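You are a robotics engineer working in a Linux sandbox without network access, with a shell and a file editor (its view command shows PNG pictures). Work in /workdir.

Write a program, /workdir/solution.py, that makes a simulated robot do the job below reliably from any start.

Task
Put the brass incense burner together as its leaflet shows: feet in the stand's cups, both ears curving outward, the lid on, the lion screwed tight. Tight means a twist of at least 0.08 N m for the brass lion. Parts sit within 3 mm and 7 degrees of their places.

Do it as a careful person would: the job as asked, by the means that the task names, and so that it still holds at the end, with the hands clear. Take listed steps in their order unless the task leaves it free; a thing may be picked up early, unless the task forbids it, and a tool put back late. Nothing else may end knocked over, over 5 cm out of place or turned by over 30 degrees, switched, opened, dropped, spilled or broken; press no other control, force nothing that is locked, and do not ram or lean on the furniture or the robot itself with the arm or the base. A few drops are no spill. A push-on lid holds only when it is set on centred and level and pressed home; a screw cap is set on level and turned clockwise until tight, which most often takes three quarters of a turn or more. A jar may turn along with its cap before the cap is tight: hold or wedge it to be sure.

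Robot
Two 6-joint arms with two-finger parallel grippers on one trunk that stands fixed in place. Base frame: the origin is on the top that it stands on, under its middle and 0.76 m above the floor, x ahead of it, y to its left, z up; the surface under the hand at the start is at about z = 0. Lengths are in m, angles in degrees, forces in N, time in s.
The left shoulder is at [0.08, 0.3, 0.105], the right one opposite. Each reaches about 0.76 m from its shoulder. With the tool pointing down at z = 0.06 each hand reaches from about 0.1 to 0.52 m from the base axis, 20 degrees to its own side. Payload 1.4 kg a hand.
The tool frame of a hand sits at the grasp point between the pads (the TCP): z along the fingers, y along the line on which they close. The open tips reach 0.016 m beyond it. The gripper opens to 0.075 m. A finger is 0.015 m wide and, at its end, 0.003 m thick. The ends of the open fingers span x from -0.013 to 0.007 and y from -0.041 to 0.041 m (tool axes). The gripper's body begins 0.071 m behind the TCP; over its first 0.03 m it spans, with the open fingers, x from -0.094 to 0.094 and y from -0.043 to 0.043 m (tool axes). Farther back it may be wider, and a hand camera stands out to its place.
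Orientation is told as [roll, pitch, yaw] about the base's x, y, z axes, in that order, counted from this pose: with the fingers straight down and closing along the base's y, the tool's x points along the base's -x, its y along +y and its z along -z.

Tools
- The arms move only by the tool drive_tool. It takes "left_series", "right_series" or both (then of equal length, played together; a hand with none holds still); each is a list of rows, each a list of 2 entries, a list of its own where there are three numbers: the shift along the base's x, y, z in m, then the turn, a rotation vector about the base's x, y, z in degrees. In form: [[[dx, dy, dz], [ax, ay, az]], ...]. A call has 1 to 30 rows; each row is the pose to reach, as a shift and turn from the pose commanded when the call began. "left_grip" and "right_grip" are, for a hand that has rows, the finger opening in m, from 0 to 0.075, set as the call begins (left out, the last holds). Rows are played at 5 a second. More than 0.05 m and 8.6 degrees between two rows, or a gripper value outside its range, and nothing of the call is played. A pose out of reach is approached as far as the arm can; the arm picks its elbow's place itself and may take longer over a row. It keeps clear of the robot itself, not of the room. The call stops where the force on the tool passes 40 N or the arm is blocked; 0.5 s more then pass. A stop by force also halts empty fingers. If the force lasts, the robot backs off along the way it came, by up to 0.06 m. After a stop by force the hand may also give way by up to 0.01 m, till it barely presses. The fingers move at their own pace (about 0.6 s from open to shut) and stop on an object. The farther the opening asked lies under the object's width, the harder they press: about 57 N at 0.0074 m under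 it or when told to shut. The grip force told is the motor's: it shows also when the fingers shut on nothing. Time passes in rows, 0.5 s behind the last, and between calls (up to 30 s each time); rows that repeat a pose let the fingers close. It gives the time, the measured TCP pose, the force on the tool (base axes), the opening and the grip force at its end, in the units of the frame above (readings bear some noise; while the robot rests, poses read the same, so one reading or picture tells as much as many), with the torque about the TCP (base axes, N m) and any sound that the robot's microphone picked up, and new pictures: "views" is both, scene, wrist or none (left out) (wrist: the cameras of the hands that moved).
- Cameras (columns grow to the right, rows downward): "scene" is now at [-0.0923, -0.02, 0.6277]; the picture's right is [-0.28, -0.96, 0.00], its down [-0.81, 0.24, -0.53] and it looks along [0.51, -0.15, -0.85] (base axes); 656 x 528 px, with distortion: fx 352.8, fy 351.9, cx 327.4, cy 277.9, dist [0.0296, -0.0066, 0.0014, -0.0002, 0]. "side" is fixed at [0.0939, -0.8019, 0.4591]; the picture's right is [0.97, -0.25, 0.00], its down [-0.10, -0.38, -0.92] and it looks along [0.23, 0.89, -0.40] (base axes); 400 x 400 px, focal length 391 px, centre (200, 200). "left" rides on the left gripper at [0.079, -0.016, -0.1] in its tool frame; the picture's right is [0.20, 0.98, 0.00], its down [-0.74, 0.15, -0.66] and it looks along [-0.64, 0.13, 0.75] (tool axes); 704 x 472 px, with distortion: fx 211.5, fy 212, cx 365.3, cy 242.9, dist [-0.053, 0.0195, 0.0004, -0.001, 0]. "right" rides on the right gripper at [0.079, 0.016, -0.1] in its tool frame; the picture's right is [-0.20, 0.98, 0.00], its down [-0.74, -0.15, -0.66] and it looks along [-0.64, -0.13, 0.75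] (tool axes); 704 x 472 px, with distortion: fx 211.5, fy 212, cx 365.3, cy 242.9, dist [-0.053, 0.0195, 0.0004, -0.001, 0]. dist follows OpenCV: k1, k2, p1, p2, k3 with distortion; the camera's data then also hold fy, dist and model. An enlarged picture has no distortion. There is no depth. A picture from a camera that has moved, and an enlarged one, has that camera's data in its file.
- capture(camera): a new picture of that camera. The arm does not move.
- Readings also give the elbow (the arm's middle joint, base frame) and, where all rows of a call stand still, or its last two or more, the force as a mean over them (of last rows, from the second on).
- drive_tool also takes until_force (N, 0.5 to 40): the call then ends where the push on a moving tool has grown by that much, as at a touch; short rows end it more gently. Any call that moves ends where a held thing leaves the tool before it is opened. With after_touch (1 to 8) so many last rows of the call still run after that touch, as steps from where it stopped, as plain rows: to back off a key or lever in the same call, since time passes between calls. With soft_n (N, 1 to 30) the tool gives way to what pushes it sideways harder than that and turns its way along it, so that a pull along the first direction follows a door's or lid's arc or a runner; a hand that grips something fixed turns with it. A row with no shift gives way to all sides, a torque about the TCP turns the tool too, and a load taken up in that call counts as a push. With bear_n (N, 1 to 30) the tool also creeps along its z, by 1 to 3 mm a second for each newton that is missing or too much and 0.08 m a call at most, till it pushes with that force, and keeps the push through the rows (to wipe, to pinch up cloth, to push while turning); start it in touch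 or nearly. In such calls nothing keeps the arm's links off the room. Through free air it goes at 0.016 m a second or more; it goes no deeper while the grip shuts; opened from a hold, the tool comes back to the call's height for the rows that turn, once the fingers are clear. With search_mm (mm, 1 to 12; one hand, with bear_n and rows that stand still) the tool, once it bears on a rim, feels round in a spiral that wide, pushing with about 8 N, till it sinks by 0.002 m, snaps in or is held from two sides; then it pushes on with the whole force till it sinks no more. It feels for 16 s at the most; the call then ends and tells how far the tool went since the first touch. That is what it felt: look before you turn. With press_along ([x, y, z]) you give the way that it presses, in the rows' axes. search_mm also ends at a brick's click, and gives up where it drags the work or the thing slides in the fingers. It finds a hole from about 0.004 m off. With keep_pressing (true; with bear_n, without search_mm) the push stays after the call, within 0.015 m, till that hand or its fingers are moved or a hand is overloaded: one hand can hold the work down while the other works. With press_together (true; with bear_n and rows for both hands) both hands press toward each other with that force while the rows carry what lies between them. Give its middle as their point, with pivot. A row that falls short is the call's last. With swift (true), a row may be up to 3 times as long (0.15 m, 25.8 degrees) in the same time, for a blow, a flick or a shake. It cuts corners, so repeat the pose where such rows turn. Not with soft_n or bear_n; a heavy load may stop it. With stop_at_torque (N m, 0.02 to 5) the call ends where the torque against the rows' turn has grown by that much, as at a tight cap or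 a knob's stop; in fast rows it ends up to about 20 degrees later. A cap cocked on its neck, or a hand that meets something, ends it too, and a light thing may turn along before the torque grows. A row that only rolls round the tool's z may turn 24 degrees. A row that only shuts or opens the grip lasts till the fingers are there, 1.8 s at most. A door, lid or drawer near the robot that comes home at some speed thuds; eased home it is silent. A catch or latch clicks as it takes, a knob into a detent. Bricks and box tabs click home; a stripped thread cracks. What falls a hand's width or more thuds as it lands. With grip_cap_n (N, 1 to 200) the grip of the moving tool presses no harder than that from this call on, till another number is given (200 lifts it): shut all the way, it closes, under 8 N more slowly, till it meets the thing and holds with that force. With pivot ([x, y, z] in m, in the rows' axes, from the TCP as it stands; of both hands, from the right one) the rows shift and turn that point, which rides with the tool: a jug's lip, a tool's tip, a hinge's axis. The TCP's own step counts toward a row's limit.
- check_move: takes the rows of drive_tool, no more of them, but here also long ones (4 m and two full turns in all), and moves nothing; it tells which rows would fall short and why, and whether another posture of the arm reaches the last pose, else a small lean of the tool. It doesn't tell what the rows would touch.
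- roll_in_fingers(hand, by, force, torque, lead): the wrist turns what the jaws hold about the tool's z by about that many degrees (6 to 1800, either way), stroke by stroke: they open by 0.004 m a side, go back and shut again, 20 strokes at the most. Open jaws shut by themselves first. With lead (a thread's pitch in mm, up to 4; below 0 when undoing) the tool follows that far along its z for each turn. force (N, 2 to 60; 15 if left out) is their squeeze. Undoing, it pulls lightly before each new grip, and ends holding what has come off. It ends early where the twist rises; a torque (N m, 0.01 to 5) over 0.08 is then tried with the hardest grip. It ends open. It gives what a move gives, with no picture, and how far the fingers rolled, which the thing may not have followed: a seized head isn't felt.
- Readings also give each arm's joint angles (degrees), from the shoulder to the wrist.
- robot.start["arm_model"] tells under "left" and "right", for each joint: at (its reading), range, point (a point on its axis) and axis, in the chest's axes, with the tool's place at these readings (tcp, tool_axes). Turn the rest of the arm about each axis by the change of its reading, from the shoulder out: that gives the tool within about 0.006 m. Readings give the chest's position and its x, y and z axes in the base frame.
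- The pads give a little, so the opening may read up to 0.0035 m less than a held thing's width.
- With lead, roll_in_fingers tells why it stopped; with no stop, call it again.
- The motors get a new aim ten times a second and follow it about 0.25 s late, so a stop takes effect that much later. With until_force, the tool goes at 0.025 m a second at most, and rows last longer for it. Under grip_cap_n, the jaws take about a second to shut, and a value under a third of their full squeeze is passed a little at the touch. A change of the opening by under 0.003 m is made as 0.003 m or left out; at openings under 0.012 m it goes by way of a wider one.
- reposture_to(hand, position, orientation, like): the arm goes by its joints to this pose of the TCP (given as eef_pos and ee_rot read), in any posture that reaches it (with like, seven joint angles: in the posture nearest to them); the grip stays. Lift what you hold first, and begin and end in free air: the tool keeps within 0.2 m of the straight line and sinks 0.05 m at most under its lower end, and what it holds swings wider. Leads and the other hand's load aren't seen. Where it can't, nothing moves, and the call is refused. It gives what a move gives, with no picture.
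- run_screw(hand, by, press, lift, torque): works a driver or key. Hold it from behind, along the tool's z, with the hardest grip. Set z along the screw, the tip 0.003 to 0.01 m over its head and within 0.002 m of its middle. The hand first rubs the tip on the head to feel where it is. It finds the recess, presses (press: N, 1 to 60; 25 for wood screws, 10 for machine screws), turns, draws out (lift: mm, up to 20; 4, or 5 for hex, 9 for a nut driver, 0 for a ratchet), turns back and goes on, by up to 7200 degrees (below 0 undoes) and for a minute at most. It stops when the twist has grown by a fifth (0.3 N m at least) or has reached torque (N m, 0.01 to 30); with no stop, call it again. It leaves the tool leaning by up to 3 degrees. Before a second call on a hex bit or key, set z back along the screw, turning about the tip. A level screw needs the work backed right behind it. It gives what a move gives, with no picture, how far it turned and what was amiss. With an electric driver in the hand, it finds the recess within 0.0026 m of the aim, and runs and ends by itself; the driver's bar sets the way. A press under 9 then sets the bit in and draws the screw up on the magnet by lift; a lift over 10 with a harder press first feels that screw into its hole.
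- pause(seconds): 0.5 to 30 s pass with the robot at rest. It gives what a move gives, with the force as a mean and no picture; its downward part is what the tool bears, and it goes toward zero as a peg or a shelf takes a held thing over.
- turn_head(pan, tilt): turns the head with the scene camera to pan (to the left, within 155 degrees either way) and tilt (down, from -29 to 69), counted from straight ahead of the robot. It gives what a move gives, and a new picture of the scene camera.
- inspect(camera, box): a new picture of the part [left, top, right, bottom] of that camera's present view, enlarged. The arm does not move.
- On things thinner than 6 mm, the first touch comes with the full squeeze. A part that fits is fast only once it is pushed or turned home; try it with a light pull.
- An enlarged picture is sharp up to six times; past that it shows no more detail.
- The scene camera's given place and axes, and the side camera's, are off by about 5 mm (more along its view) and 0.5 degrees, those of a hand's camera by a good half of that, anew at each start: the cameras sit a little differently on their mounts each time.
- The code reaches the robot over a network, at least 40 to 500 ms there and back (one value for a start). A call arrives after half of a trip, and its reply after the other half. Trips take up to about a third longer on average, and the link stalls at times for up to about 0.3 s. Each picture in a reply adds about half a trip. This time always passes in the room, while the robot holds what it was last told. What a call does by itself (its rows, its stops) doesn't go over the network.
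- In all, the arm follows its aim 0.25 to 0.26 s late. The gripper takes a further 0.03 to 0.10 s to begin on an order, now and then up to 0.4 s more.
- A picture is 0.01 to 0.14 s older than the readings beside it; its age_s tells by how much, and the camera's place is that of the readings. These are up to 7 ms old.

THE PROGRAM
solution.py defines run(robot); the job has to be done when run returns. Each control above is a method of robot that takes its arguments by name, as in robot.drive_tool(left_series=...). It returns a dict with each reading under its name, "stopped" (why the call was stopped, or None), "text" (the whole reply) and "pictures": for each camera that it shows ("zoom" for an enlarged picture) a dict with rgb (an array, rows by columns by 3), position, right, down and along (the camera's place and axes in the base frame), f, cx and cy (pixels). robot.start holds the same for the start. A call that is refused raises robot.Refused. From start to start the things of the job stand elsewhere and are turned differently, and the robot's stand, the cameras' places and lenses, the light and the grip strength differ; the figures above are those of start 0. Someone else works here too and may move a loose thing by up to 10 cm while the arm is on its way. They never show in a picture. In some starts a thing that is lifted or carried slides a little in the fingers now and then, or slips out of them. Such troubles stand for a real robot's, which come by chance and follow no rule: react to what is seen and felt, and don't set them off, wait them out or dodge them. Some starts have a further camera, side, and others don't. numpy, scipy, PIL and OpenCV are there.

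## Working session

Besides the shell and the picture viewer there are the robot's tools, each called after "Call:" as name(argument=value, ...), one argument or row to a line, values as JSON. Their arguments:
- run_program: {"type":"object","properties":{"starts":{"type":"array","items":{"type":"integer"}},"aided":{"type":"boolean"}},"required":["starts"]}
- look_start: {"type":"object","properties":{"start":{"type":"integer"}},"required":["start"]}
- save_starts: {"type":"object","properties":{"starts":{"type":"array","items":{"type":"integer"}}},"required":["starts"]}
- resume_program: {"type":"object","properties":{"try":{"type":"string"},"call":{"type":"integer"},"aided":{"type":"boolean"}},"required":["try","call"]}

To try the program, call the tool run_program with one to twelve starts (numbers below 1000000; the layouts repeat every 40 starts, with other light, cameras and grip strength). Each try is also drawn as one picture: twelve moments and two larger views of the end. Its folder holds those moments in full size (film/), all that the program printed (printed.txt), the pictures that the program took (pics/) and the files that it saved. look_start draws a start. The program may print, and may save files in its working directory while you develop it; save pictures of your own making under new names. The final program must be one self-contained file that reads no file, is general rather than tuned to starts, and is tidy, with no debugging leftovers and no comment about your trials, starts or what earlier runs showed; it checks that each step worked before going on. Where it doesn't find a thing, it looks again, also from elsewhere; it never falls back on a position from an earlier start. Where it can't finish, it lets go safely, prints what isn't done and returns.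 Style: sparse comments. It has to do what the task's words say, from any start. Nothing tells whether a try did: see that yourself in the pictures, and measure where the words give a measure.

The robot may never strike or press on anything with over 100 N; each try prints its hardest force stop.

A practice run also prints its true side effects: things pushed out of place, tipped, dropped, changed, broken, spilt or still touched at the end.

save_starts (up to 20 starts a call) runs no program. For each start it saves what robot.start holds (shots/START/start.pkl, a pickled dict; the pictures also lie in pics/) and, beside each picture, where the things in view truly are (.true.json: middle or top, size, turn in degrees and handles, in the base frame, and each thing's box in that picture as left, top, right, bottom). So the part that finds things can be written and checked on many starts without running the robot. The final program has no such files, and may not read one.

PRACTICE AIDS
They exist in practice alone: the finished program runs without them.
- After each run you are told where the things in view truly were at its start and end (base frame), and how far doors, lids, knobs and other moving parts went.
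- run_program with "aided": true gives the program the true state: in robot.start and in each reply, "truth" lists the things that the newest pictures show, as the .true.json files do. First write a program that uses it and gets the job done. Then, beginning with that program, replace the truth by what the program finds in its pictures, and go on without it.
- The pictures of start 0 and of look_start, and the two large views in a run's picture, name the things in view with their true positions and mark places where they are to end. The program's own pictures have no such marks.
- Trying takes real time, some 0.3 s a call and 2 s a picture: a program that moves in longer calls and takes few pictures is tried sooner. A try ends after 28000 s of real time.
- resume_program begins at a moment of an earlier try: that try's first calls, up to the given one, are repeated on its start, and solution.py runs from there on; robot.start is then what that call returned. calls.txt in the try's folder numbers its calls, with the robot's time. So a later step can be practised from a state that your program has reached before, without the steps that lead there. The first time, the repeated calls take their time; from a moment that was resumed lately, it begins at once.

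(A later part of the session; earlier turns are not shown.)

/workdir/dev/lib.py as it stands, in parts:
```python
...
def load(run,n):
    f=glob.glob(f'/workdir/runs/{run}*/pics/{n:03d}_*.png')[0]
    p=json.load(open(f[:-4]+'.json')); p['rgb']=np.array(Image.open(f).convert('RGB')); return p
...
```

```bash
cd /workdir/dev && cat src/80_screw.py src/89_job.py exp/dbg.py exp/full.py
```

```text
# ---------------------------------------------------------------- screwing the lion on

Sweep = collections.namedtuple("Sweep", "arm tilt low high entry")
SWING_GAP = 0.06
# How far off the lion's length the fingers may shut. Beyond the first angle they nudge its snout round.
WINDOWS = np.radians([24, 38, 55])
VENT_ANGLE = 30 * DEG
# Squeeze and downward push. Under the firm push the lid turns along only at about twice the twist asked for.
LIGHT, FIRM = (20, 4), (35, 13)


def vent_phase(views, lid, blockers):
    """How the lid is turned, told by its ring of dark vents and so only within their spacing."""
    turn, total = np.arange(0, 360, 2) * DEG, 0
    ring = np.c_[np.cos(turn), np.sin(turn), np.ones_like(turn)]
    points, normals = apply(lid.T, ring * [0.0232, 0.0232, 0.0233]), ring * [0.66, 0.66, 0.75] @ lid.T[:3, :3].T
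    for view in views:
        seen = ((unit(view.T[:3, 3] - points) * normals).sum(1) > 0.25) & ~view.hidden(points + 1.5 * MM * normals, blockers)
        bright = np.log(cv2.remap(view.smooth(2).max(2), view.project(points)[None].astype(np.float32), None,
                                  cv2.INTER_LINEAR)[0] + 8)
        dark = np.clip(np.minimum(np.roll(bright, 4), np.roll(bright, -4)) - bright, 0, 0.5)
        total += (dark * seen * np.exp(2j * np.pi * (turn + yaw_of(lid.T)) / VENT_ANGLE)).sum()
    return np.angle(total) / (2 * np.pi) * VENT_ANGLE


class Screwing(Hands):
    """The wrists cannot point straight down at the lion, so a leaning hand swings round it stroke by stroke."""

    def __init__(self, robot):
        super().__init__(robot)
        self.tight, self.heading, self.visited = False, 0, []

    def round_lion(self, heading, tilt):
        """The hand's pose with the lion's base between the fingertips."""
        height = self.lion.seat[2, 3] + 0.007
        return heading_pose(apply(self.lid.T, height * EZ), heading, tilt) @ pose(-np.array([1, 0, 10]) * MM)

    def sweeps(self):
        """The ranges of heading through which a hand can swing round the lion."""
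        bodies, found = self.obstacles(self.lion, self.lid), []
        for arm, tilt in itertools.product(self.arms, np.radians([23, 30, 37, 44, 51, 58])):
            headings = arm.bearing(self.lion.middle) + np.radians(np.arange(-96, 97, 3))
            free = []
            for back in (0, APPROACH):
                path = np.array([arm.joints_for(backed(self.round_lion(h, tilt), back)) for h in headings])
                fine = np.isfinite(arm.strain(path))
                if fine.any():
                    fine[fine] = self.clearance(arm, path[fine], SWING_GAP, bodies) > 0.004
                free.append(fine)
            for run in np.split(np.arange(len(headings)), np.flatnonzero(np.diff(free[0])) + 1):
                entries = headings[run[free[0][run] & free[1][run]]]
                if len(entries):
                    found.append(Sweep(arm, tilt, headings[run[0]], headings[run[-1]], entries[len(entries) // 2]))
        return found

    def stroke_room(self, sweep, window):
        """How long a stroke can be that begins where the fingers pass the lion's snout and tail."""
        off = wrap(sweep.high + np.pi / 2 - yaw_of(self.lion.T), np.pi)
        return sweep.high - sweep.low - (0 if abs(off) <= window else (off - window) % np.pi)

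    def next_sweep(self, sweeps, present):
        for window in WINDOWS:
            rooms = {sweep: room for sweep in sweeps if (room := self.stroke_room(sweep, window)) > 14 * DEG}
            if rooms:
                return max(rooms, key=lambda s: 9 * (s is present) + min(rooms[s], 40 * DEG) + 0.3 * (s.high - s.low)), window
        raise Trouble("no hand can turn the lion")

    def watch_lion(self, arm):
        """Measures the lion on the lid. Returns how it is turned against the vents."""
        lion = self.lion
        views = self.look(arm, [self.lid, lion, self.bowl, *self.ears], [self.lid, lion])
        self.visited.append(self.heading)
        blockers, results = [*self.placed(), *self.screens()], []
        for turns in ((0, 15, -15), range(30, 345, 15)):
            for turn in turns:
                lion.expect(self.lid.T @ lion.seat @ turned(turn), doubt(0.4, 0.7, 0.5, 30))
                support = fit(views, [lion], [lion], blockers, (3, 2, 1.2, 0.8))
                results.append((support.get((views[0], lion), 0), lion.T))
            lion.support, lion.T = max(results, key=first)
            if lion.support > 0.5:
                break
        if lion.support < 0.3 or not lion.sit():
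            raise Trouble("the lion has left its thread")
        return yaw_of(lion.T) - vent_phase(views, self.lid, blockers)

    def swing(self, sweep, end, **options):
        headings = between(self.heading, end, int(abs(end - self.heading) / (4 * DEG)) + 1)
        path = [sweep.arm.joints_for(self.round_lion(heading, sweep.tilt)) for heading in headings]
        if (sweep.arm.chain.room(np.array(path)) < -DEG).any():
            raise Trouble("a pose is out of reach")
        sweep.arm.follow(path, **options)
        self.heading = end

    def swing_open(self, sweep, end):
        """Swings the open fingers to a heading, and stops to look where they have not been before."""
        for heading in between(self.heading, end, int(abs(end - self.heading) / (40 * DEG)) + 1)[:-1]:
            if min(abs(heading - other) for other in self.visited) > 25 * DEG:
                self.swing(sweep, heading)
                self.watch_lion(sweep.arm)
        self.swing(sweep, end)
        return self.watch_lion(sweep.arm)

    def enter(self, sweep):
        arm, self.heading, self.visited = sweep.arm, sweep.entry, []
        self.travel(arm, arm.joints_for(backed(self.round_lion(sweep.entry, sweep.tilt), APPROACH)), SWING_GAP)
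        for way in (0.025, 0):
            self.watch_lion(arm)
            self.slide(arm, backed(self.round_lion(sweep.entry, sweep.tilt), way))
        self.swing_open(sweep, sweep.low)

    def leave(self, sweep):
        self.swing(sweep, sweep.entry)
        self.back_off(sweep.arm)
        self.park(sweep.arm)

    def stroke(self, sweep, angle, squeeze, push):
        """Grips the lion, turns it clockwise while pushing down, and lets go."""
        arm, start = sweep.arm, self.heading
        arm.settle(arm.joints_for(self.round_lion(start, sweep.tilt)), PAD, 0.8 * MM, 4)
        arm.set_grip(0, grip_cap_n=squeeze)
        if not 0.018 < arm.gap < 0.042:
            raise Trouble("the fingers missed the lion")
        arm.play([arm.q + arm.lead(arm.q, force) for force in between(0, push, 3)])
        self.swing(sweep, start - angle, push=push)
        arm.set_grip(SWING_GAP)
        self.lion.T = nudge(self.lion.T, np.r_[0, 0, 0, -angle * EZ])
        self.lion.seat = self.lion.seat @ turned(-angle / DEG)

    def screw(self):
        """Turns the lion down till, pressed firmly, it twice takes the lid along instead of turning on it."""
        sweeps, sweep, firm, held_fast = self.sweeps(), None, False, 0
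        for _ in range(70):
            best, window = self.next_sweep(sweeps, sweep)
            if best is not sweep:
                if sweep:
                    self.leave(sweep)
                self.enter(best)
            sweep, room = best, max(self.stroke_room(best, window), 0)
            before = self.swing_open(sweep, sweep.low + room)
            gap = self.lion.seat[2, 3] - KNOB_TOP * MM
            firm = firm or gap < 0.8 * MM
            angle = min(room, 47 * DEG) if firm else room
            self.stroke(sweep, angle, *(FIRM if firm else LIGHT))
            dragged = abs(wrap(self.watch_lion(sweep.arm) - before, VENT_ANGLE)) < 4.5 * DEG
            if abs(wrap(angle - 2 * DEG, VENT_ANGLE)) > 9 * DEG and angle > 10 * DEG and window == WINDOWS[0]:
                held_fast = held_fast + 1 if dragged and firm else 0
                firm = firm or dragged
            if held_fast == 2:
                self.tight = gap < 1.5 * MM
                break
        self.leave(sweep)
        if not self.tight:
            raise Trouble("the lion does not run down its thread")


# ---------------------------------------------------------------- the job

ATTEMPTS = 20


class Job(Screwing):
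    """Takes one step at a time from what the cameras show, and starts afresh after any trouble."""

    def undone(self):
        left = [f"the {part.kind} is not in its place" for part in self.pieces if not part.home]
        return left if self.tight else [*left, "the lion is not screwed tight"]

    def survey(self):
        self.park(*self.arms)
        self.overview()
        if not self.stand.sure:
            self.search([self.stand])
        if not self.stand.sure:
            raise Trouble("the stand is not to be found")
        for arm in self.arms:
            if arm.misses % 3 == 2 and not arm.held:
                arm.forget()
        if not all(arm.calibrated for arm in self.arms):
            for arm in self.arms:
                if not arm.calibrated:
                    self.calibrate(arm)
                    self.park(arm)
            self.search([part for part in self.parts if not part.sure])

    def deliver(self, move):
        if move.seat is not None:
            self.seat(move.arm, move.seat)
        elif move.taken:
            self.hand_over(move.arm, move.target, move.taken)
        else:
            self.put_down(move.arm, move.target)

    def advance(self):
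        """Makes the next move of the assembly."""
        steps = self.schedule()
        if not steps[0].part.sure:
            self.search([steps[0].part])
            if not steps[0].part.sure:
                steps[0].part.astray = True
                raise Trouble(f"the {steps[0].part.kind} is not to be found")
        toppled = not self.bowl.home and not self.holder(self.bowl) and self.bowl.T[2, 2] < 0.96
        part, move = (self.bowl, self.righting()) if toppled else self.choose(steps)
        if not move:
            return self.shove(part, *self.shoving(part))
        try:
            if toppled:
                return self.stand_up(move.arm, move.grip, move.target)
            if not move.arm.held:
                self.pick(move.arm, part, move.grip)
                if not move.arm.held or np.linalg.norm(offset(inv(move.arm.hold), move.grip.hand)[3:]) > 7 * DEG:
                    return
            self.deliver(move)
        except Trouble:
            self.shun(part, move)
            raise

    def lose(self, arm):
        """Takes a load that has left the fingers to have fallen, into its seat if it was just over it."""
        part, carrier = arm.held, self.carrier_of(arm.held)
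        arm.expect()
        arm.held, arm.weight = None, 0
        part.sure, part.astray, part.last_place = False, True, part.middle
        if carrier is self.stand or carrier.home:
            seat = min(SEATS[part.kind], key=lambda s: np.abs(carrier.T @ s - part.T).sum())
            if np.linalg.norm(offset(part.T, carrier.T @ seat)[:3]) < 0.03:
                part.carrier, part.seat, part.T = carrier, seat, carrier.T @ seat
                return
        part.T = None

    def withdraw(self):
        """Frees the hands from whatever they were at. A load that is still held stays in the hand."""
        for arm in sorted(self.arms, key=lambda arm: bool(arm.held)):
            arm.play([arm.q + arm.lead(arm.q)] * 4)
            if arm.held and arm.gap < 0.5 * arm.grip.width:
                self.lose(arm)
            if not arm.held:
                arm.set_grip(arm.opening)
            if np.abs(arm.q - arm.parking).max() > 5 * DEG:
                self.back_off(arm)
                self.park(arm)

    def work(self):
        self.survey()
        for _ in range(30):
            if not self.undone():
                return
            if all(part.home for part in self.pieces):
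                self.screw()
            else:
                self.tight = False
                self.advance()
            if not any(arm.held for arm in self.arms):
                self.survey()

    def let_go(self):
        self.withdraw()
        for arm in self.arms:
            if arm.held:
                self.put_down(arm, self.put_away(arm.held).target)
                self.park(arm)


def run(robot):
    job, mishaps = Job(robot), (Trouble, robot.Refused, ValueError)
    for arm in job.arms:
        with contextlib.suppress(*mishaps):
            arm.follow([arm.tucked(0), arm.parking])
    for attempt in range(ATTEMPTS):
        try:
            if attempt:
                job.withdraw()
            job.work()
            break
        except mishaps as trouble:
            print("Trying again:", trouble)
    for _ in range(3 if job.undone() else 0):
        with contextlib.suppress(*mishaps):
            job.let_go()
            break
    print("Not done: " + "; ".join(job.undone()) if job.undone() else "The burner is assembled.")


# ---- development only
import pickle, time, os
from PIL import Image
np.set_printoptions(precision=1,suppress=True,linewidth=200)
U=np.r_[[MM]*3,[DEG]*3]; LOGF=open('log.txt','w'); COUNT=[0]; CELL=[None]
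def log(*a):
    t=max(x.reply['t'] for x in CELL[0].arms) if CELL[0] else 0
    print('%4.0f'%t,*a,file=LOGF,flush=True)
def overlay(view,bodies,blockers):
    im=view.rgb.copy()
    for b in bodies:
        P,a,o,_=view.contour(b,list(bodies)+[x for x in blockers if x not in bodies],250)
        for (u,v),oo in zip(view.project(P).round().astype(int),o): im[v,u:u+2]=(0,255,255) if oo else (255,0,255)
    return im
_fit=fit; LAST={}
def fit(views,bodies,free,blockers=(),*a,**k):
    r=_fit(views,bodies,free,blockers,*a,**k); LAST.update(views=views,bodies=bodies,blockers=blockers,r=r,ims=None)
    if LAST.get('on'): LAST['ims']=[overlay(v,bodies,blockers) for v in views]; LAST['n']=LAST.get('n',0)+1
    return r
_look=Table.look
def look(self,arm,subjects,*a,**k):
    CELL[0]=self; LAST.update(on=True,n=0); COUNT[0]+=1; S0=(subjects or [arm.held])[0]; T0=S0.T; h0=arm.hold; ok='FAIL'; t0=time.process_time()
    try:
        r=_look(self,arm,subjects,*a,**k); ok='ok'; return r
    finally:
        LAST['on']=False; vs=LAST['views']
        log(' look',COUNT[0],arm.side[0],ok,'x%d'%LAST['n'],' '.join('%s:%s'%(b.kind,'/'.join('%.2f'%LAST['r'].get((v,b),-1) for v in vs)) for b in LAST['bodies']),'hand',offset(arm.hand.T,arm.hand.expected)/U,'subj',(offset(S0.T,T0)/U)[[0,1,2,5]],*(['hold',offset(arm.hold,h0)/U] if arm.held else []),'%.1fs'%(time.process_time()-t0))
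        ims=LAST['ims']; ims[0]=ims[0][::-1,::-1]; M=np.zeros((max(i.shape[0] for i in ims),sum(i.shape[1] for i in ims),3),np.uint8); x=0
        for i in ims: M[:i.shape[0],x:x+i.shape[1]]=i; x+=i.shape[1]
        Image.fromarray(M).save('L%03d.jpg'%COUNT[0],quality=88)
Table.look=look
_over=Table.overview
def overview(self):
    CELL[0]=self; t0=time.process_time(); _over(self)
    log('overview %.1fs'%(time.process_time()-t0),*['%s%s %s d%s'%(p.kind,'' if p.sure else '?',p.middle/MM,np.round(-p.T[2,:3]*10)) for p in self.placed()])
Table.overview=overview

def true_of(reply,name): return [t for t in reply.get('truth',[]) if name in t['name']]
class Counted:
    def __init__(s,robot,n=0,start=None): s.r,s.n,s.start,s.Refused,s.last=robot,n,start or robot.start,robot.Refused,None
    def __getattr__(s,k):
        f=getattr(s.r,k)
        def call(**kw):
            s.n+=1; s.last=r=f(**kw)
            for key in r:
                if 'sound' in key and r[key]: log('   SOUND',r[key])
            if r.get('stopped'): log('   STOPPED',r['stopped'])
            return r
        return call
ARMKEYS=('errors','unknown','last_seen','sag','band','aim','q','gap','hold','calibrated','misses','weight','weight_at','opening')
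def save(c,tag):
    idx=lambda p: None if p is None else c.parts.index(p)
    d=dict(start={k:({n:{**p,'rgb':np.zeros_like(p['rgb'])[:,:,:]} for n,p in v.items()} if k=='pictures' and 0 else v) for k,v in c.robot.start.items()},n=c.robot.n,head=c.head.T,leaflet=c.leaflet.T,chart=c.chart.__dict__,
      parts=[(p.T,idx(p.carrier),p.seat,p.sure) for p in c.parts],more=[(p.home,p.support,p.detours) for p in c.parts],stray=[(p.astray,p.last_place) for p in c.parts],grips=[a.grip and tuple(a.grip) for a in c.arms],shunned=[c.shunned[p] for p in c.pieces],tight=c.tight,
      arms=[({k:getattr(a,k) for k in ARMKEYS},a.camera.mount,idx(a.held),{k:v for k,v in a.reply.items() if k!='pictures'}) for a in c.arms])
    d['chart']={k:(v.astype(np.float32) if k=='places' else v) for k,v in d['chart'].items() if k!='maps'}
    pickle.dump(d,open('ck_%s.pkl'%tag,'wb')); log('checkpoint',tag,'call',c.robot.n)
def restore(C,robot,path):
    d=pickle.load(open(path,'rb')); rs=Drive.resync; Drive.resync=lambda s:None
    c=C(Counted(robot,d['n'],d['start'])); Drive.resync=rs; CELL[0]=c
    c.head.T=d['head']; c.leaflet=Body(d['leaflet'],SHAPES['leaflet']); c.chart=Chart.__new__(Chart); c.chart.__dict__.update(d['chart'])
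    for p,(T,i,seat,sure) in zip(c.parts,d['parts']):
        p.T,p.carrier,p.sure=T,None if i is None else c.parts[i],sure
        p.seat=seat if seat is None else next((s for s in SEATS[p.kind] if np.abs(s-seat).sum()<1e-9),seat)
    if 'more' in d:
        for p,m in zip(c.parts,d['more']): p.home,p.support,p.detours=m
        for a,g in zip(c.arms,d['grips']): a.grip=g and Grip(*g)
        for p,v in zip(c.pieces,d['shunned']):
            if v.shape==c.shunned[p].shape: c.shunned[p]=v
        for p,m in zip(c.parts,d.get('stray',[])): p.astray,p.last_place=m
        c.tight=d['tight']
    for a,(st,m,h,reply) in zip(c.arms,d['arms']):
        a.__dict__.update(st); a.camera.mount=m; a.held=None if h is None else c.parts[h]; a.reply=reply
    return c
JLOG=open('joints.pkl','wb'); _play=Drive.play
def play(self,aims,*a,**k):
    q0=self.q
    try: _play(self,aims,*a,**k)
    finally:
        r=self.reply; pickle.dump(dict(side=self.side,t=r['t'],q0=q0,aims=aims[-6:],q=self.q,F=np.r_[r[self.side+'_ft_force'],r[self.side+'_torque']],held=getattr(self,'held',None) and self.held.kind,hold=getattr(self,'hold',None),J=self.chain.jacobian(self.q),T=self.chain.fk(self.q),sag=self.sag.copy(),band=self.band.copy()),JLOG); JLOG.flush()
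Drive.play=play
def truth(c,names=('lion','lid','bowl','stand')):
    r=c.robot.capture(camera='scene'); T=r.get('truth') or []
    T=T['things'] if isinstance(T,dict) else T
    log('   truth',*['%s %s %s'%(n,np.array(t['centre'])*1000,(t['yaw'],t['tilt'])) for n in names for t in T if t['name'].endswith(n)])


import traceback
def tl(H): return '%.0f'%(np.sign(-H[2,0]+1e-9)*np.arccos(np.clip(-H[2,2],-1,1))/DEG)
def describe(m,P):
    s='%.1f %s w%.0f z%.0f t%s>%s'%(m.cost,m.arm.side[0],m.grip.width/MM,apply(m.grip.hand,PAD)[2]/MM,tl(P@m.grip.hand),tl(m.target@m.grip.hand))
    return s+(' PASS@%s'%(m.target[:3,3]*100).round().astype(int) if m.taken else '' if m.seat is not None else ' DOWN %s'%(m.target[:2,3]*100).round())
_tinit=Trouble.__init__
def tinit(self,*a):
    _tinit(self,*a); log('TROUBLE',*a,'@','<'.join(f.name for f in traceback.extract_stack()[-2:-7:-1]))
Trouble.__init__=tinit
def wrapm(C,name,pre=None,post=None):
    f=getattr(C,name)
    def g(self,*a,**k):
        if pre: pre(self,*a,**k)
        t0=time.process_time(); r=f(self,*a,**k)
        if post: post(self,r,time.process_time()-t0,*a,**k)
        return r
    setattr(C,name,g)
NCK=[0]
def ckpt(self,*a,**k):
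    NCK[0]+=1; save(self,'%02d'%NCK[0])
wrapm(Job,'advance',ckpt); wrapm(Job,'screw',ckpt)
wrapm(Job,'choose',None,lambda c,r,t,steps: log('MOVE',r[0].kind,describe(r[1],r[0].T) if r[1] else 'none - -','%.0fs'%t))
for nm in ('stand_up','shove','find_load','calibrate','hand_over','put_down','seat','withdraw','let_go','lose','draw_out','enter','leave'):
    wrapm(Job,nm,lambda c,*a,nm=nm,**k: log(nm,*[x.side for x in a if isinstance(x,Arm)],*['%s t%.0f %.0f..%.0f'%(x.arm.side,x.tilt/DEG,x.low/DEG,x.high/DEG) for x in a if isinstance(x,Sweep)]))
wrapm(Job,'search',lambda c,w: w and log('search',*[p.kind for p in w]))
wrapm(Job,'grasp',None,lambda c,r,t,arm,part,grip,*a: log('  grasp',part.kind,'gap %.1f of %.1f'%(arm.gap/MM,grip.width/MM)))
wrapm(Job,'lower',None,lambda c,r,t,arm,carrier,seat: log('  lower',r,offset(arm.held.T,carrier.T@seat)/U))
wrapm(Job,'align',None,lambda c,r,t,arm,carrier,seat,h: log('  align',offset(arm.held.T,shifted(carrier.T@seat,h*EZ))/U))
wrapm(Part,'sit',None,lambda p,r,t: (p.kind!='lion' or not r) and log('  sit',p.kind,r,offset(inv(p.carrier.T)@p.T,min(SEATS[p.kind],key=lambda s:np.abs(s-inv(p.carrier.T)@p.T).sum()))/U))
wrapm(Job,'stroke',None,lambda c,r,t,sw,angle,sq,push: log('  stroke %.0f push %d'%(angle/DEG,push)))
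wrapm(Job,'watch_lion',None,lambda c,r,t,arm: log('  lion head %.0f yaw %.1f vents %.1f gap %.2f sup %.2f'%(c.heading/DEG,yaw_of(c.lion.T)/DEG,wrap(r,VENT_ANGLE)/DEG,c.lion.seat[2,3]/MM-KNOB_TOP,c.lion.support),'true',tyaw(c,'lion'),tyaw(c,'lid'),'%.1fs'%t))
def tyaw(c,n):
    T=c.robot.last.get('truth') or []
    T=T['things'] if isinstance(T,dict) else T
    return next((t['yaw'] for t in T if t['name'].endswith(n)),None)
wrapm(Arm,'set_grip',None,lambda a,r,t,g,**k: g==0 and log('   shut',a.side,'%.1f'%(a.gap/MM),a.reply[a.side+'_grasp_force']))
wrapm(Job,'travel',None,lambda c,r,t,a,*x,**k: a.held and log('   carried gap %.1f'%(a.gap/MM)))
_run=run
def run(robot):
    global Job
    resume=globals().get('RESUME')
    if resume:
        J=Job; c=restore(J,robot,resume); NCK[0]=50; return again(c)
    R=Counted(robot)
    try: _run(R)
    except BaseException:
        log('CRASH',traceback.format_exc()); raise
    finally: log('END calls',R.n,'cpu %.0f'%time.process_time(),CELL[0] and CELL[0].undone())
def again(job):
    mishaps=(Trouble, job.robot.Refused)
    once=[1] if not globals().get('SURVEY') else []; sv=job.survey
    def survey():
        if once: once.pop()
        else: sv()
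    job.survey=survey
    for attempt in range(globals().get('ATTEMPTS',20)):
        try:
            if attempt: job.withdraw()
            job.work(); break
        except mishaps as trouble: print("Trying again:", trouble)
    log('END calls',job.robot.n,job.undone())
```

```bash
cd /workdir/runs/034_start4 && awk '$1>=560 && $1<=945' log.txt | cut -c1-260; ls | head -100 | tr '\n' ' '
```

```text
 560 overview 0.5s stand [334.2 -36.2  17.2] d[  0.  -0. -10.] bowl [334.3 -35.5  78.5] d[  0.   0. -10.] lid [334.2 -34.8 148.9] d[ -0.   0. -10.] block [ 535.2 -128.3   13.8] d[  0.   0. -10.] ear [ 315.5 -105.4  128.7] d[  0.   0. -10.] ear [352.8  34.6 129
 560 checkpoint 07 call 255
 560 MOVE lion 2.7 l w23 z4 t6>100 2s
 571  look 43 l ok x1 lion:0.68/0.50 hand [ 1.   0.2 -0.7  0.  -0.2 -0.3] subj [-0.   0.   0.3 -0.7] 0.1s
 576  look 44 l ok x1 lion:0.69/0.38 hand [-0.1  0.5  0.2  0.1  0.   0. ] subj [-0.   0.2 -0.2  0. ] 0.1s
 584    shut left 22.0 26.2
 584   grasp lion gap 22.0 of 23.0
 589  look 45 l ok x1 lion:0.73/0.33 hand [-0.2 -0.3 -0.1 -0.   0.   0. ] subj [-0.7  0.5 39.9  0.5] hold [-1.  -0.3 -0.9 -1.7  0.5 -0.9] 0.2s
 589 seat left
 608    carried gap 21.8
 608  look 46 l ok x1 lid:0.61/0.66 stand:-1.00/-1.00 bowl:0.48/0.44 ear:0.81/0.81 ear:0.67/-1.00 lion:0.41/0.51 hand [-2.4 -1.3  2.6 -0.6 -0.1 -0.2] subj [ 0.5  0.1 -0.6 -0.3] hold [-0.  -0.   0.5  0.2  4.1  0.8] 0.5s
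 620  look 47 l ok x1 lid:0.64/0.62 stand:-1.00/-1.00 bowl:0.54/0.45 ear:0.44/0.81 ear:0.59/0.11 lion:0.55/0.53 hand [-1.1  1.2  1.1 -0.4 -0.5  0.3] subj [-0.4  0.2  0.5  0.4] hold [-0.3  0.2 -0.6 -0.3  3.1  0.7] 0.5s
 628  look 48 l ok x1 lid:0.58/0.63 stand:-1.00/-1.00 bowl:0.44/0.46 ear:0.60/0.82 ear:0.45/0.38 lion:0.59/0.57 hand [-0.8 -0.2 -0.5 -0.2  0.  -0.1] subj [-0.  -0.1 -0.1 -0.2] hold [ 0.2 -0.1 -0.  -1.   1.  -0.1] 0.5s
 628 TROUBLE a pose is out of reach @ slide<align<g<seat<g
 628 withdraw
 654    carried gap 21.8
 654 overview 3.0s stand [334.2 -36.2  17.2] d[  0.  -0. -10.] bowl [334.2 -35.7  78.7] d[ -0.   0. -10.] lid [314.1 282.7  35.9] d[ 5.  8. -2.] block [ 535.2 -128.3   13.8] d[  0.   0. -10.] ear [ 315.7 -105.7  128.7] d[  0.   0. -10.] ear [352.   34.5 129.2]
 654 checkpoint 08 call 296
 654 MOVE lion 13.1 l w23 z3 t20>12 DOWN [14.  6.] 7s
 654 put_down left
 673 TROUBLE the left arm did not get there @ travel<g<put_down<g<deliver
 673 withdraw
 686    carried gap 21.8
 686 overview 3.1s stand [334.1 -36.2  17.2] d[  0.  -0. -10.] bowl [334.3 -35.8  78.6] d[  0.  -0. -10.] lid [293.9 284.6  34.8] d[-1. 10. -2.] block [ 535.2 -128.3   13.8] d[  0.   0. -10.] ear [ 315.9 -105.8  128.5] d[  0.   0. -10.] ear [352.2  34.6 129.1]
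 686 checkpoint 09 call 307
 686 MOVE lion 14.1 l w23 z3 t19>12 DOWN [14.  6.] 8s
 686 put_down left
 705    carried gap 21.8
 705  look 49 l ok x1 lion:0.48/0.51 hand [ 0.9  0.2  0.1  0.  -0.2  0.1] subj [ -95.5 -169.3  -94.6  -57.3] hold [ 0.2  0.3 -0.2 -0.2 -2.1  0.6] 0.2s
 710  look 50 l ok x1 lion:0.32/0.47 hand [ 0.9  0.6 -0.   0.1 -0.3  0.1] subj [  0.5  -4.1 -20.7   0.2] hold [ 0.4 -0.2  0.3  0.   0.5 -0.2] 0.2s
 731 overview 3.9s stand [334.2 -36.2  17.2] d[  0.  -0. -10.] bowl [334.3 -35.7  78.6] d[  0.  -0. -10.] lid [144.   70.9  24.3] d[ 6. -7.  3.] block [ 535.2 -128.3   13.8] d[  0.   0. -10.] ear [ 316.  -105.8  128.4] d[  0.   0. -10.] ear [352.2  34.6 129. ]
 731 checkpoint 10 call 323
 731 MOVE lid 1.6 r w22 z38 t49>-60 1s
 748  look 51 r ok x1 lid:0.73/0.65 hand [-0.3 -0.9 -1.6 -0.1 -0.1  0.4] subj [-0.8 -0.3  1.9  0.2] 0.2s
 752  look 52 r ok x1 lid:0.75/0.65 hand [ 0.5 -0.3  0.2  0.1 -0.1 -0. ] subj [-0.1 -0.   0.  -0. ] 0.2s
 764    shut right 21.7 20.9
 764   grasp lid gap 21.7 of 21.6
 768  look 53 r ok x1 lid:0.49/0.61 hand [ 0.1 -1.2 -0.8 -0.2  0.  -0.1] subj [-2.5 -4.7 28.8  0.4] hold [-1.4  0.   1.3 -0.4 -0.2 -0.4] 0.2s
 768 seat right
 768    STOPPED stopped in row 5 (right hand): the held thing left the tool; the commanded pose is now the measured one
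 775 TROUBLE stopped in row 5 (right hand): the held thing left the tool; the commanded pose is now the measured one @ play<play<follow<travel<g
 775 withdraw
 780 lose right
 794 overview 4.1s stand [334.4 -36.2  17.2] d[  0.  -0. -10.] bowl [334.4 -35.7  78.6] d[  0.   0. -10.] lid [221.3  89.   25.8] d[-8. -5.  3.] block [ 535.2 -128.4   13.8] d[  0.   0. -10.] ear [ 315.9 -105.7  128.4] d[  0.   0. -10.] ear [352.4  34.6 128.9]
 794 checkpoint 11 call 350
 794 MOVE lid 1.4 r w22 z38 t49>-60 1s
 810  look 54 r ok x1 lid:0.73/0.50 hand [-0.1 -0.3 -0.7 -0.3  0.2 -0.2] subj [ 0.1 -0.6 -0.8 -0.7] 0.2s
 815  look 55 r ok x1 lid:0.74/0.50 hand [ 0.8 -0.5 -0.5 -0.3  0.1 -0.4] subj [ 0.3 -0.  -0.3 -0.4] 0.2s
 826    shut right 21.7 21.3
 826   grasp lid gap 21.7 of 21.6
 830  look 56 r ok x1 lid:0.48/0.57 hand [-0.3 -0.   0.   0.1 -0.2  0.4] subj [-3.7 -5.1 25.8  1.3] hold [-1.2  0.1  1.4 -0.2 -0.9 -1. ] 0.2s
 830 seat right
 847    carried gap 21.6
 847  look 57 r ok x1 bowl:0.55/-1.00 stand:0.54/-1.00 ear:0.73/-1.00 ear:0.73/0.80 lid:0.52/0.00 hand [ 0.6  0.2  0.4  0.2 -0.3 -0. ] subj [-0.5  0.3  0.3 -0.6] hold [-0.1  0.  -0.2 -0.1 -0.3 -0.1] 0.6s
 859  look 58 r ok x1 bowl:0.53/-1.00 stand:-1.00/-1.00 ear:0.81/0.00 ear:0.84/0.83 lid:0.51/0.09 hand [ 0.1  0.3 -0.  -0.   0.   0.1] subj [-0.   0.1 -0.1  0.1] hold [ 0.1  0.  -0.2  0.1 -0.1  0.2] 0.5s
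 859   align [ 0.1 -0.7  0.2 -0.   0.5 -0.1]
 872  look 59 r ok x1 bowl:0.53/-1.00 stand:-1.00/-1.00 ear:0.86/0.24 ear:0.76/0.82 lid:0.50/0.15 hand [ 0.4  0.1  0.8 -0.2 -0.1  0.2] subj [ 0.4 -0.5  0.1  0.3] hold [ 0.1  0.1 -0.1 -0.2  0.1 -0.4] 0.7s
 872   lower True [ 0.6  0.2  0.4 -0.6 -0.2 -0.1]
 881  look 60 r ok x1 lid:0.61/0.29 stand:0.45/-1.00 bowl:0.54/-1.00 ear:0.90/0.19 ear:0.80/0.78 hand [ 0.4  0.   1.   0.1 -0.3  0.1] subj [-0.3 -0.1  0.1  0.1] 0.7s
 881   sit lid True [ 0.2 -0.1  0.3  0.1  0.1  0. ]
 896 overview 1.2s stand [334.2 -36.2  17.2] d[  0.  -0. -10.] bowl [334.3 -35.7  78.5] d[  0.   0. -10.] lid [334.  -35.2 148.4] d[  0.  -0. -10.] block [ 535.1 -128.2   13.8] d[  0.   0. -10.] ear [ 316.1 -105.8  128.4] d[  0.   0. -10.] ear [352.1  34.6 129
 896 checkpoint 12 call 393
 896 MOVE lion none - - 9s
 896 TROUBLE there is no way to move the lion @ shoving<advance<g<work<run
 896 withdraw
 917 overview 0.6s stand [334.2 -36.2  17.2] d[  0.  -0. -10.] bowl [334.4 -35.7  78.4] d[  0.   0. -10.] lid [334.  -35.2 148.4] d[  0.  -0. -10.] block [ 535.1 -128.2   13.9] d[  0.   0. -10.] ear [ 316.1 -105.8  128.4] d[  0.   0. -10.] ear [352.2  34.6 129
 917 checkpoint 13 call 401
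 917 MOVE lion none - - 9s
 917 shove right
 938 TROUBLE the lion is not where it was expected @ look<look<approach<shove<g
 938  look 61 r FAIL x2 lion:0.01/0.40 hand [0. 0. 0. 0. 0. 0.] subj [0. 0. 0. 0.] 0.5s
 938 withdraw
L001.jpg L002.jpg L003.jpg L004.jpg L005.jpg L006.jpg L007.jpg L008.jpg L009.jpg L010.jpg L011.jpg L012.jpg L013.jpg L014.jpg L015.jpg L016.jpg L017.jpg L018.jpg L019.jpg L020.jpg L021.jpg L022.jpg L023.jpg L024.jpg L025.jpg L026.jpg L027.jpg L028.jpg L029.jpg L030.jpg L031.jpg L032.jpg L033.jpg L034.jpg L035.jpg L036.jpg L037.jpg L038.jpg L039.jpg L040.jpg L041.jpg L042.jpg L043.jpg L044.jpg L045.jpg L046.jpg L047.jpg L048.jpg L049.jpg L050.jpg L051.jpg L052.jpg L053.jpg L054.jpg L055.jpg L056.jpg L057.jpg L058.jpg L059.jpg L060.jpg L061.jpg L062.jpg L063.jpg L064.jpg L065.jpg L066.jpg L067.jpg calls.txt ck_01.pkl ck_02.pkl ck_03.pkl ck_04.pkl ck_05.pkl ck_06.pkl ck_07.pkl ck_08.pkl ck_09.pkl ck_10.pkl ck_11.pkl ck_12.pkl ck_13.pkl ck_14.pkl ck_15.pkl ck_16.pkl ck_17.pkl film film.png joints.pkl log.txt pics printed.txt solution.py 
```

```bash
cd /workdir/dev && cat ck.py lib.py mont.py ed.py t41.py
```

```text
from lib import *
import os
os.chdir('/tmp')
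for f in sorted(glob.glob('/workdir/dev/src/[4-8]*.py'))+['/workdir/dev/exp/dbg.py']: exec(compile(open(f).read(),f,'exec'))
def log(*a): print(*a)
class Dummy: Refused=Exception; start=None
def ck(run,tag,C=None): return restore(C or Hands,Dummy(),glob.glob(f'/workdir/runs/{run}*/ck_{tag}.pkl')[0])
import sys,glob,json,pickle,time
sys.path.insert(0,'/workdir/dev')
from util import *
for f in sorted(glob.glob('/workdir/dev/src/[0-3]*.py')): exec(compile(open(f).read(),f,'exec'))
np.set_printoptions(precision=2,suppress=True,linewidth=180)
U=np.r_[[MM]*3,[DEG]*3]
def load(run,n):
    f=glob.glob(f'/workdir/runs/{run}*/pics/{n:03d}_*.png')[0]
    p=json.load(open(f[:-4]+'.json')); p['rgb']=np.array(Image.open(f).convert('RGB')); return p
def draw(view,bodies,blockers=(),k=1,col=(0,255,255),count=500,crop=None,flip=False):
    im=cv2.resize(view.rgb,None,fx=k,fy=k,interpolation=cv2.INTER_CUBIC) if k!=1 else view.rgb.copy()
    allp=[]
    for b in bodies:
        P,a,o,_=view.contour(b,list(bodies)+list(blockers),count)
        uv=(view.project(P)+0.5)*k-0.5; allp.append(uv)
        for (u,v),oo in zip(uv,o): im[int(round(v)),int(round(u))]=col if oo else (255,0,255); im[int(round(v)),min(int(round(u))+1,im.shape[1]-1)]=col if oo else (255,0,255)
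    if crop is not None and sum(map(len,allp)):
        uv=np.vstack(allp); lo=np.maximum(uv.min(0)-crop,0).astype(int); hi=(uv.max(0)+crop).astype(int)
        im=im[lo[1]:hi[1],lo[0]:hi[0]]
    return im[::-1,::-1] if flip else im
def rectify(view,T,x,y,ppm=6,grid=5):
    xs=np.arange(x[0]*ppm,x[1]*ppm)/ppm; ys=np.arange(y[1]*ppm,y[0]*ppm,-1)/ppm
    X,Y=np.meshgrid(xs,ys); uv=view.project(apply(T,np.dstack([X,Y,0*X])*MM))
    im=cv2.remap(view.rgb,uv.astype(np.float32),None,cv2.INTER_CUBIC)
    im=np.clip(im.astype(float)*1.3,0,255).astype(np.uint8)
    for a in range(int(np.ceil(x[0]/grid))*grid,x[1],grid):
        for b in range(int(np.ceil(y[0]/grid))*grid,y[1],grid):
            cv2.circle(im,(int((a-x[0])*ppm),int((y[1]-b)*ppm)),1 if (a%10 or b%10) else 2,(0,255,255) if a and b else (255,0,0),-1)
        if a%10==0: cv2.putText(im,str(a),(int((a-x[0])*ppm)-8,im.shape[0]-4),0,0.4,(255,255,255),1)
    for b in range(int(np.ceil(y[0]/10))*10,y[1],10): cv2.putText(im,str(b),(2,int((y[1]-b)*ppm)+4),0,0.4,(255,255,255),1)
    return im
def surveys(pat='01[12]'):
    for f in sorted(glob.glob(f'/workdir/runs/{pat}*/survey.pkl')):
        n=int(f.split('/')[3].split('start')[1]); d=pickle.load(open(f,'rb'))
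        d['truth']=json.load(open(f'/workdir/shots/{n%40}/pics/000_scene.true.json'))['things']; d['n']=n
        yield d
import sys
from PIL import Image
d=sys.argv[1]; ns=[int(a) for a in sys.argv[2:]]
ims=[Image.open(f'/workdir/runs/{d}/L{n:03d}.jpg') for n in ns]
W=800; ims=[i.resize((W,int(i.height*W/i.width))) for i in ims]
H=max(i.height for i in ims); M=Image.new('RGB',(2*W,H*((len(ims)+1)//2)))
for k,i in enumerate(ims): M.paste(i,(k%2*W,k//2*H))
M.save('/tmp/m.png')
def sub(f,a,b,n=1):
    s=open('/workdir/dev/src/'+f).read(); assert s.count(a)>=1,(f,a)
    if n==1: assert s.count(a)==1,(f,a,s.count(a))
    open('/workdir/dev/src/'+f,'w').write(s.replace(a,b))
from ck import *
for run,tag,ns in (('026_start7','02',[57,58,59,60]),('026_start2','03',[94,95,96,97])):
    c=ck(run,tag,Job); it=iter(ns)
    c.robot.r.inspect=lambda **k: {'pictures':{'zoom':load(run,next(it))}}
    for a in c.arms: a.expect()
    v=c.wide_view('scene',c.camera); c.bowl.astray=True
    J=c.judge; res=[]
    def judge(*a):
        r=J(*a); res.append((round(r[0],2),round(r[1],2),round(np.arccos(a[2].T[2,2])/DEG))); return r
    c.judge=judge
    t=time.time(); c.find(v,[c.bowl]); print(run,c.bowl.sure,c.bowl.sure and c.bowl.middle,time.time()-t,res)
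    if c.bowl.sure: Image.fromarray(draw(v,[c.bowl],crop=40,k=2)).save(f'/tmp/{run}.png')
    c.judge=J; save(c,run)
```

```bash
cd /workdir/dev && python3 mont.py 034_start4 46 47 48 49 50 53 && sed -n '270,300p' /workdir/runs/034_start4/calls.txt | cut -c1-220
```

```text
270 607.8 s drive_tool
271 608.3 s inspect
272 609.0 s inspect
273 612.7 s drive_tool
274 614.6 s drive_tool
275 616.6 s drive_tool
276 618.6 s drive_tool
277 620.5 s drive_tool
278 620.9 s inspect
279 621.6 s inspect
280 623.6 s drive_tool
281 625.5 s drive_tool
282 626.7 s drive_tool
283 627.9 s drive_tool
284 628.4 s inspect
285 629.0 s inspect
286 631.5 s drive_tool
287 632.9 s drive_tool
288 634.7 s drive_tool
289 638.0 s drive_tool
290 646.0 s drive_tool
291 652.9 s drive_tool
292 654.5 s drive_tool
293 654.9 s inspect
294 655.6 s inspect
295 656.3 s inspect
296 657.0 s inspect
297 671.8 s drive_tool
298 673.0 s reposture_to
299 674.8 s drive_tool
300 676.1 s drive_tool
```

View /tmp/m.png

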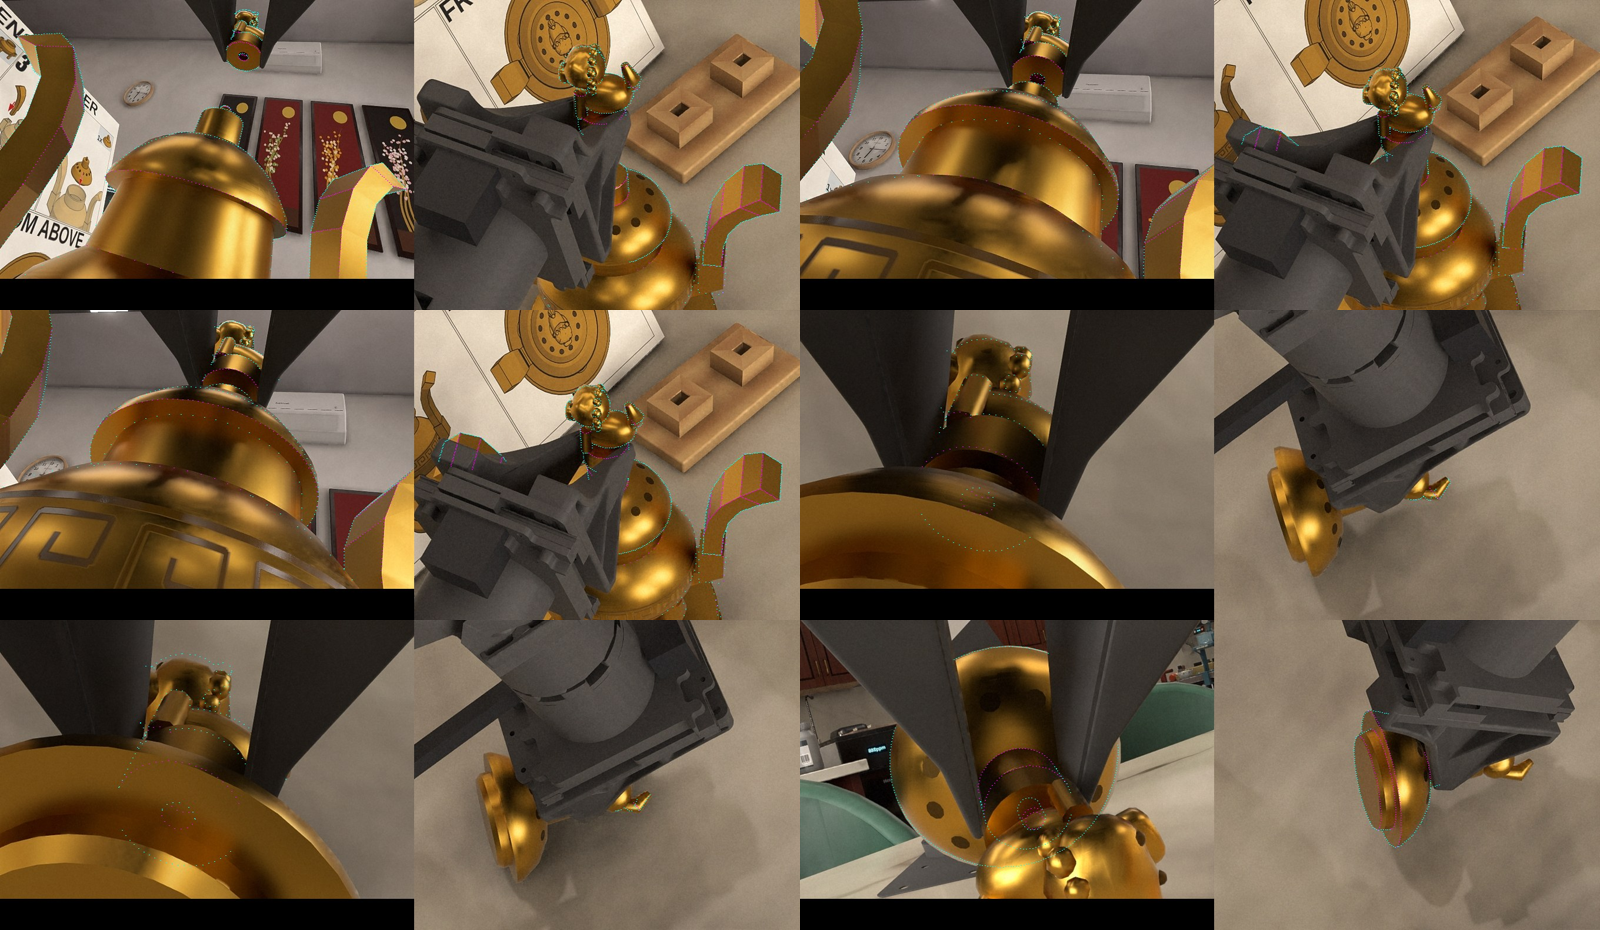

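```bash
cd /workdir/dev && cat > jl.py <<'E'
import sys,pickle,numpy as np
np.set_printoptions(precision=1,suppress=True,linewidth=220)
f=open('/workdir/runs/%s/joints.pkl'%sys.argv[1],'rb'); a,b=float(sys.argv[2]),float(sys.argv[3]); D=np.pi/180
while True:
    try: d=pickle.load(f)
    except EOFError: break
    if a<=d['t']<=b: print('%6.1f'%d['t'],d['side'][0],'q',d['q']/D,'aim-q',(d['aims'][-1]-d['q'])/D,'drive',(d['aims'][max(-2,-len(d['aims']))]-d['q'])/D,'p',d['T'][:3,3]*1000,'F',d['F'][:3])
E
python3 jl.py 034_start4 585 690; python3 - <<'E'
import pickle,numpy as np
d=pickle.load(open('/workdir/shots/4/start.pkl','rb')); print(np.array(d['arm_model']['left']['range']))
E
```

```text
 588.6 l q [ 71.7   1.9 116.1  59.9  86.6  -4.7] aim-q [ 0.  -0.4 -0.4  0.   0.   0.4] drive [ 0.4 -1.2 -1.2  0.6  0.7 -0.2] p [129.   71.7  65.2] F [ 2.1 -2.   0. ]
 607.8 l q [ 61.2  -6.1 147.6 -62.3 117.2  -2.9] aim-q [ 0.1 -0.1 -0.4 -2.1 -0.3 -0.6] drive [ 0.5  0.7  0.4 -2.7  0.4 -0.4] p [328.8 -27.9 211.3] F [ 0.3  0.6 -2.5]
 612.7 l q [ 60.7   4.9 151.8 -81.1 115.8  -4.1] aim-q [ 0.1 -0.3 -0.2 -1.9  0.2 -0.3] drive [-0.3  0.6  0.6 -2.7 -0.5 -0.9] p [331.5 -30.2 179.2] F [-0.3  0.3  1.1]
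 614.6 l q [ 60.6   4.9 151.9 -82.1 116.2  -4.5] aim-q [ 0.2 -0.2 -0.3 -0.9 -0.1  0.1] drive [ 0.2 -0.2 -0.3 -1.8  0.5 -0.6] p [332.5 -28.4 183.3] F [ 0.   0.2 -1.7]
 616.6 l q [ 60.7   4.8 151.9 -81.4 116.1  -4.2] aim-q [ 0.1 -0.3 -0.2 -1.3 -0.3 -0.1] drive [ 0.1 -0.3 -0.2 -0.5 -0.8  0.6] p [332.1 -29.1 180.7] F [ 0.  -0.7 -1.8]
 618.6 l q [ 60.6   4.8 151.8 -81.4 115.9  -4.2] aim-q [ 0.2 -0.3 -0.2 -1.3 -0.1 -0. ] drive [ 0.2 -0.3 -0.2 -1.3 -0.7 -0. ] p [332.3 -29.2 180.8] F [-0.2 -0.6 -1.4]
 620.5 l q [ 60.6   4.9 151.9 -81.4 115.6  -4.2] aim-q [ 0.1 -0.4 -0.2 -1.2  0.   0. ] drive [ 0.1 -0.4 -0.2 -1.2 -0.6  0. ] p [331.7 -30.  180.6] F [-0.3  1.8 -0.4]
 623.6 l q [ 60.5   6.6 152.1 -84.8 115.3  -4.4] aim-q [ 0.2  2.4  0.1 -6.4 -0.1 -0.8] drive [ 0.2  3.3  0.9 -7.2 -0.7 -1.4] p [332.2 -30.4 180.1] F [-0.7  0.   1. ]
 625.5 l q [ 60.5   7.6 152.5 -85.7 114.9  -5.4] aim-q [ 0.1  2.1 -0.1 -6.1  0.  -0. ] drive [ 0.1  3.4  0.7 -7.3 -0.5 -0.8] p [331.7 -30.5 174.7] F [-0.5 -1.  -1.1]
 626.7 l q [ 60.5   7.6 152.5 -85.7 114.9  -5.4] aim-q [ 0.1  2.8 -0.1 -7.  -0.  -0.2] drive [ 0.1  4.4 -0.1 -8.6 -0.  -0.2] p [331.8 -30.5 174.6] F [-0.8  0.2 -0.4]
 627.9 l q [ 60.4   7.7 152.5 -85.9 114.9  -5.4] aim-q [ 0.2  3.3 -0.1 -7.6  0.  -0.2] drive [ 0.2  5.  -0.1 -9.6  0.  -0.2] p [332.1 -30.5 174.2] F [-1.3  1.8  2.1]
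 631.5 r q [-51.  -30.8 100.   74.6  89.7  -0.2] aim-q [ 0.4 -0.1 -0.6 -0.4  0.1 -0. ] drive [ 0.4 -0.1 -0.6 -0.4  0.1 -0. ] p [ 185.7 -454.1  255. ] F [ 0.8  0.1 -1.9]
 632.9 r q [-51.  -30.9 100.1  74.5  89.7  -0.2] aim-q [ 0.5 -0.1 -0.7 -0.3  0.2  0. ] drive [ 0.5 -0.1 -0.7 -0.3  0.2  0. ] p [ 185.7 -454.2  255.1] F [ 0.4  0.6 -1.2]
 634.7 l q [ 60.4   7.8 152.5 -85.3 114.6  -5.2] aim-q [ 0.1  2.1 -0.1 -4.6  0.3 -0.4] drive [ 0.1  2.1 -0.1 -4.6  0.3 -0.4] p [331.8 -31.3 171.8] F [ 0.2  0.2 -1.9]
 638.0 l q [ 60.   -1.7 149.5 -66.5 113.8  -4.6] aim-q [ 0.4  1.7 -0.6 -9.6  0.6 -0.7] drive [-0.1 -0.  -1.4 -7.2  0.   0.1] p [332.  -30.6 184. ] F [ 0.3  1.4 -4.1]
 654.5 l q [ 19.8 -19.8 114.3  66.6  89.7  -1. ] aim-q [ 0.3 -1.8  0.9 -1.3  0.3  0.8] drive [ 0.7 -3.6  1.7 -3.7  0.9  1.6] p [262.9 226.8 152.6] F [-1.3 -0.4 -2.3]
 671.8 l q [ 67.5   1.4 120.   49.9  84.2  -9.1] aim-q [-0.2 -3.7  1.2 -0.9 -0.3  1.1] drive [ 0.3 -1.9  2.3 -2.9 -0.9  0.2] p [150.4  55.7  48.6] F [ 1.  -2.1 -2.6]
 674.8 r q [-51.1 -30.9  99.7  74.5  89.8  -0.3] aim-q [ 0.1  0.1  0.3 -0.3 -0.   0.1] drive [ 0.1  0.1  0.3 -0.3 -0.   0.1] p [ 185.7 -455.1  257.6] F [ 0.6 -0.1  0.7]
 676.1 r q [-51.1 -30.9  99.7  74.5  89.8  -0.3] aim-q [ 0.1  0.1  0.3 -0.3 -0.   0.1] drive [ 0.1  0.1  0.3 -0.3 -0.   0.1] p [ 185.7 -455.1  257.5] F [-1.1  0.4  0.8]
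 677.9 l q [ 67.6   2.1 120.   48.6  84.3  -9. ] aim-q [ 0.1  0.3  0.6 -0.5 -0.   0.4] drive [ 0.1  0.3  0.6 -0.5 -0.   0.4] p [152.   51.3  45.8] F [ 0.6 -0.1 -1.1]
 681.1 l q [ 67.4   0.8 113.8  56.6  84.2  -9.2] aim-q [ 0.1 -0.2 -0.2 -0.6 -0.   0.5] drive [-0.3 -1.5 -1.5  1.1 -0.4 -0.2] p [153.   51.3  77.6] F [ 0.8  0.7 -1.4]
 686.2 l q [ 20.5 -23.  117.   67.8  90.4   1.3] aim-q [-0.5 -0.1 -1.2 -1.2 -0.4 -0.8] drive [-0.9 -1.4  0.1  0.4  0.3 -0. ] p [246.2 230.4 148.9] F [-1.8 -0.5 -4.2]
[[-148.  173.]
 [ -88.  118.]
 [   0.    0.]
 [   2.  175.]
 [ -88.   88.]
 [   2.  178.]
 [-118.  118.]]
```

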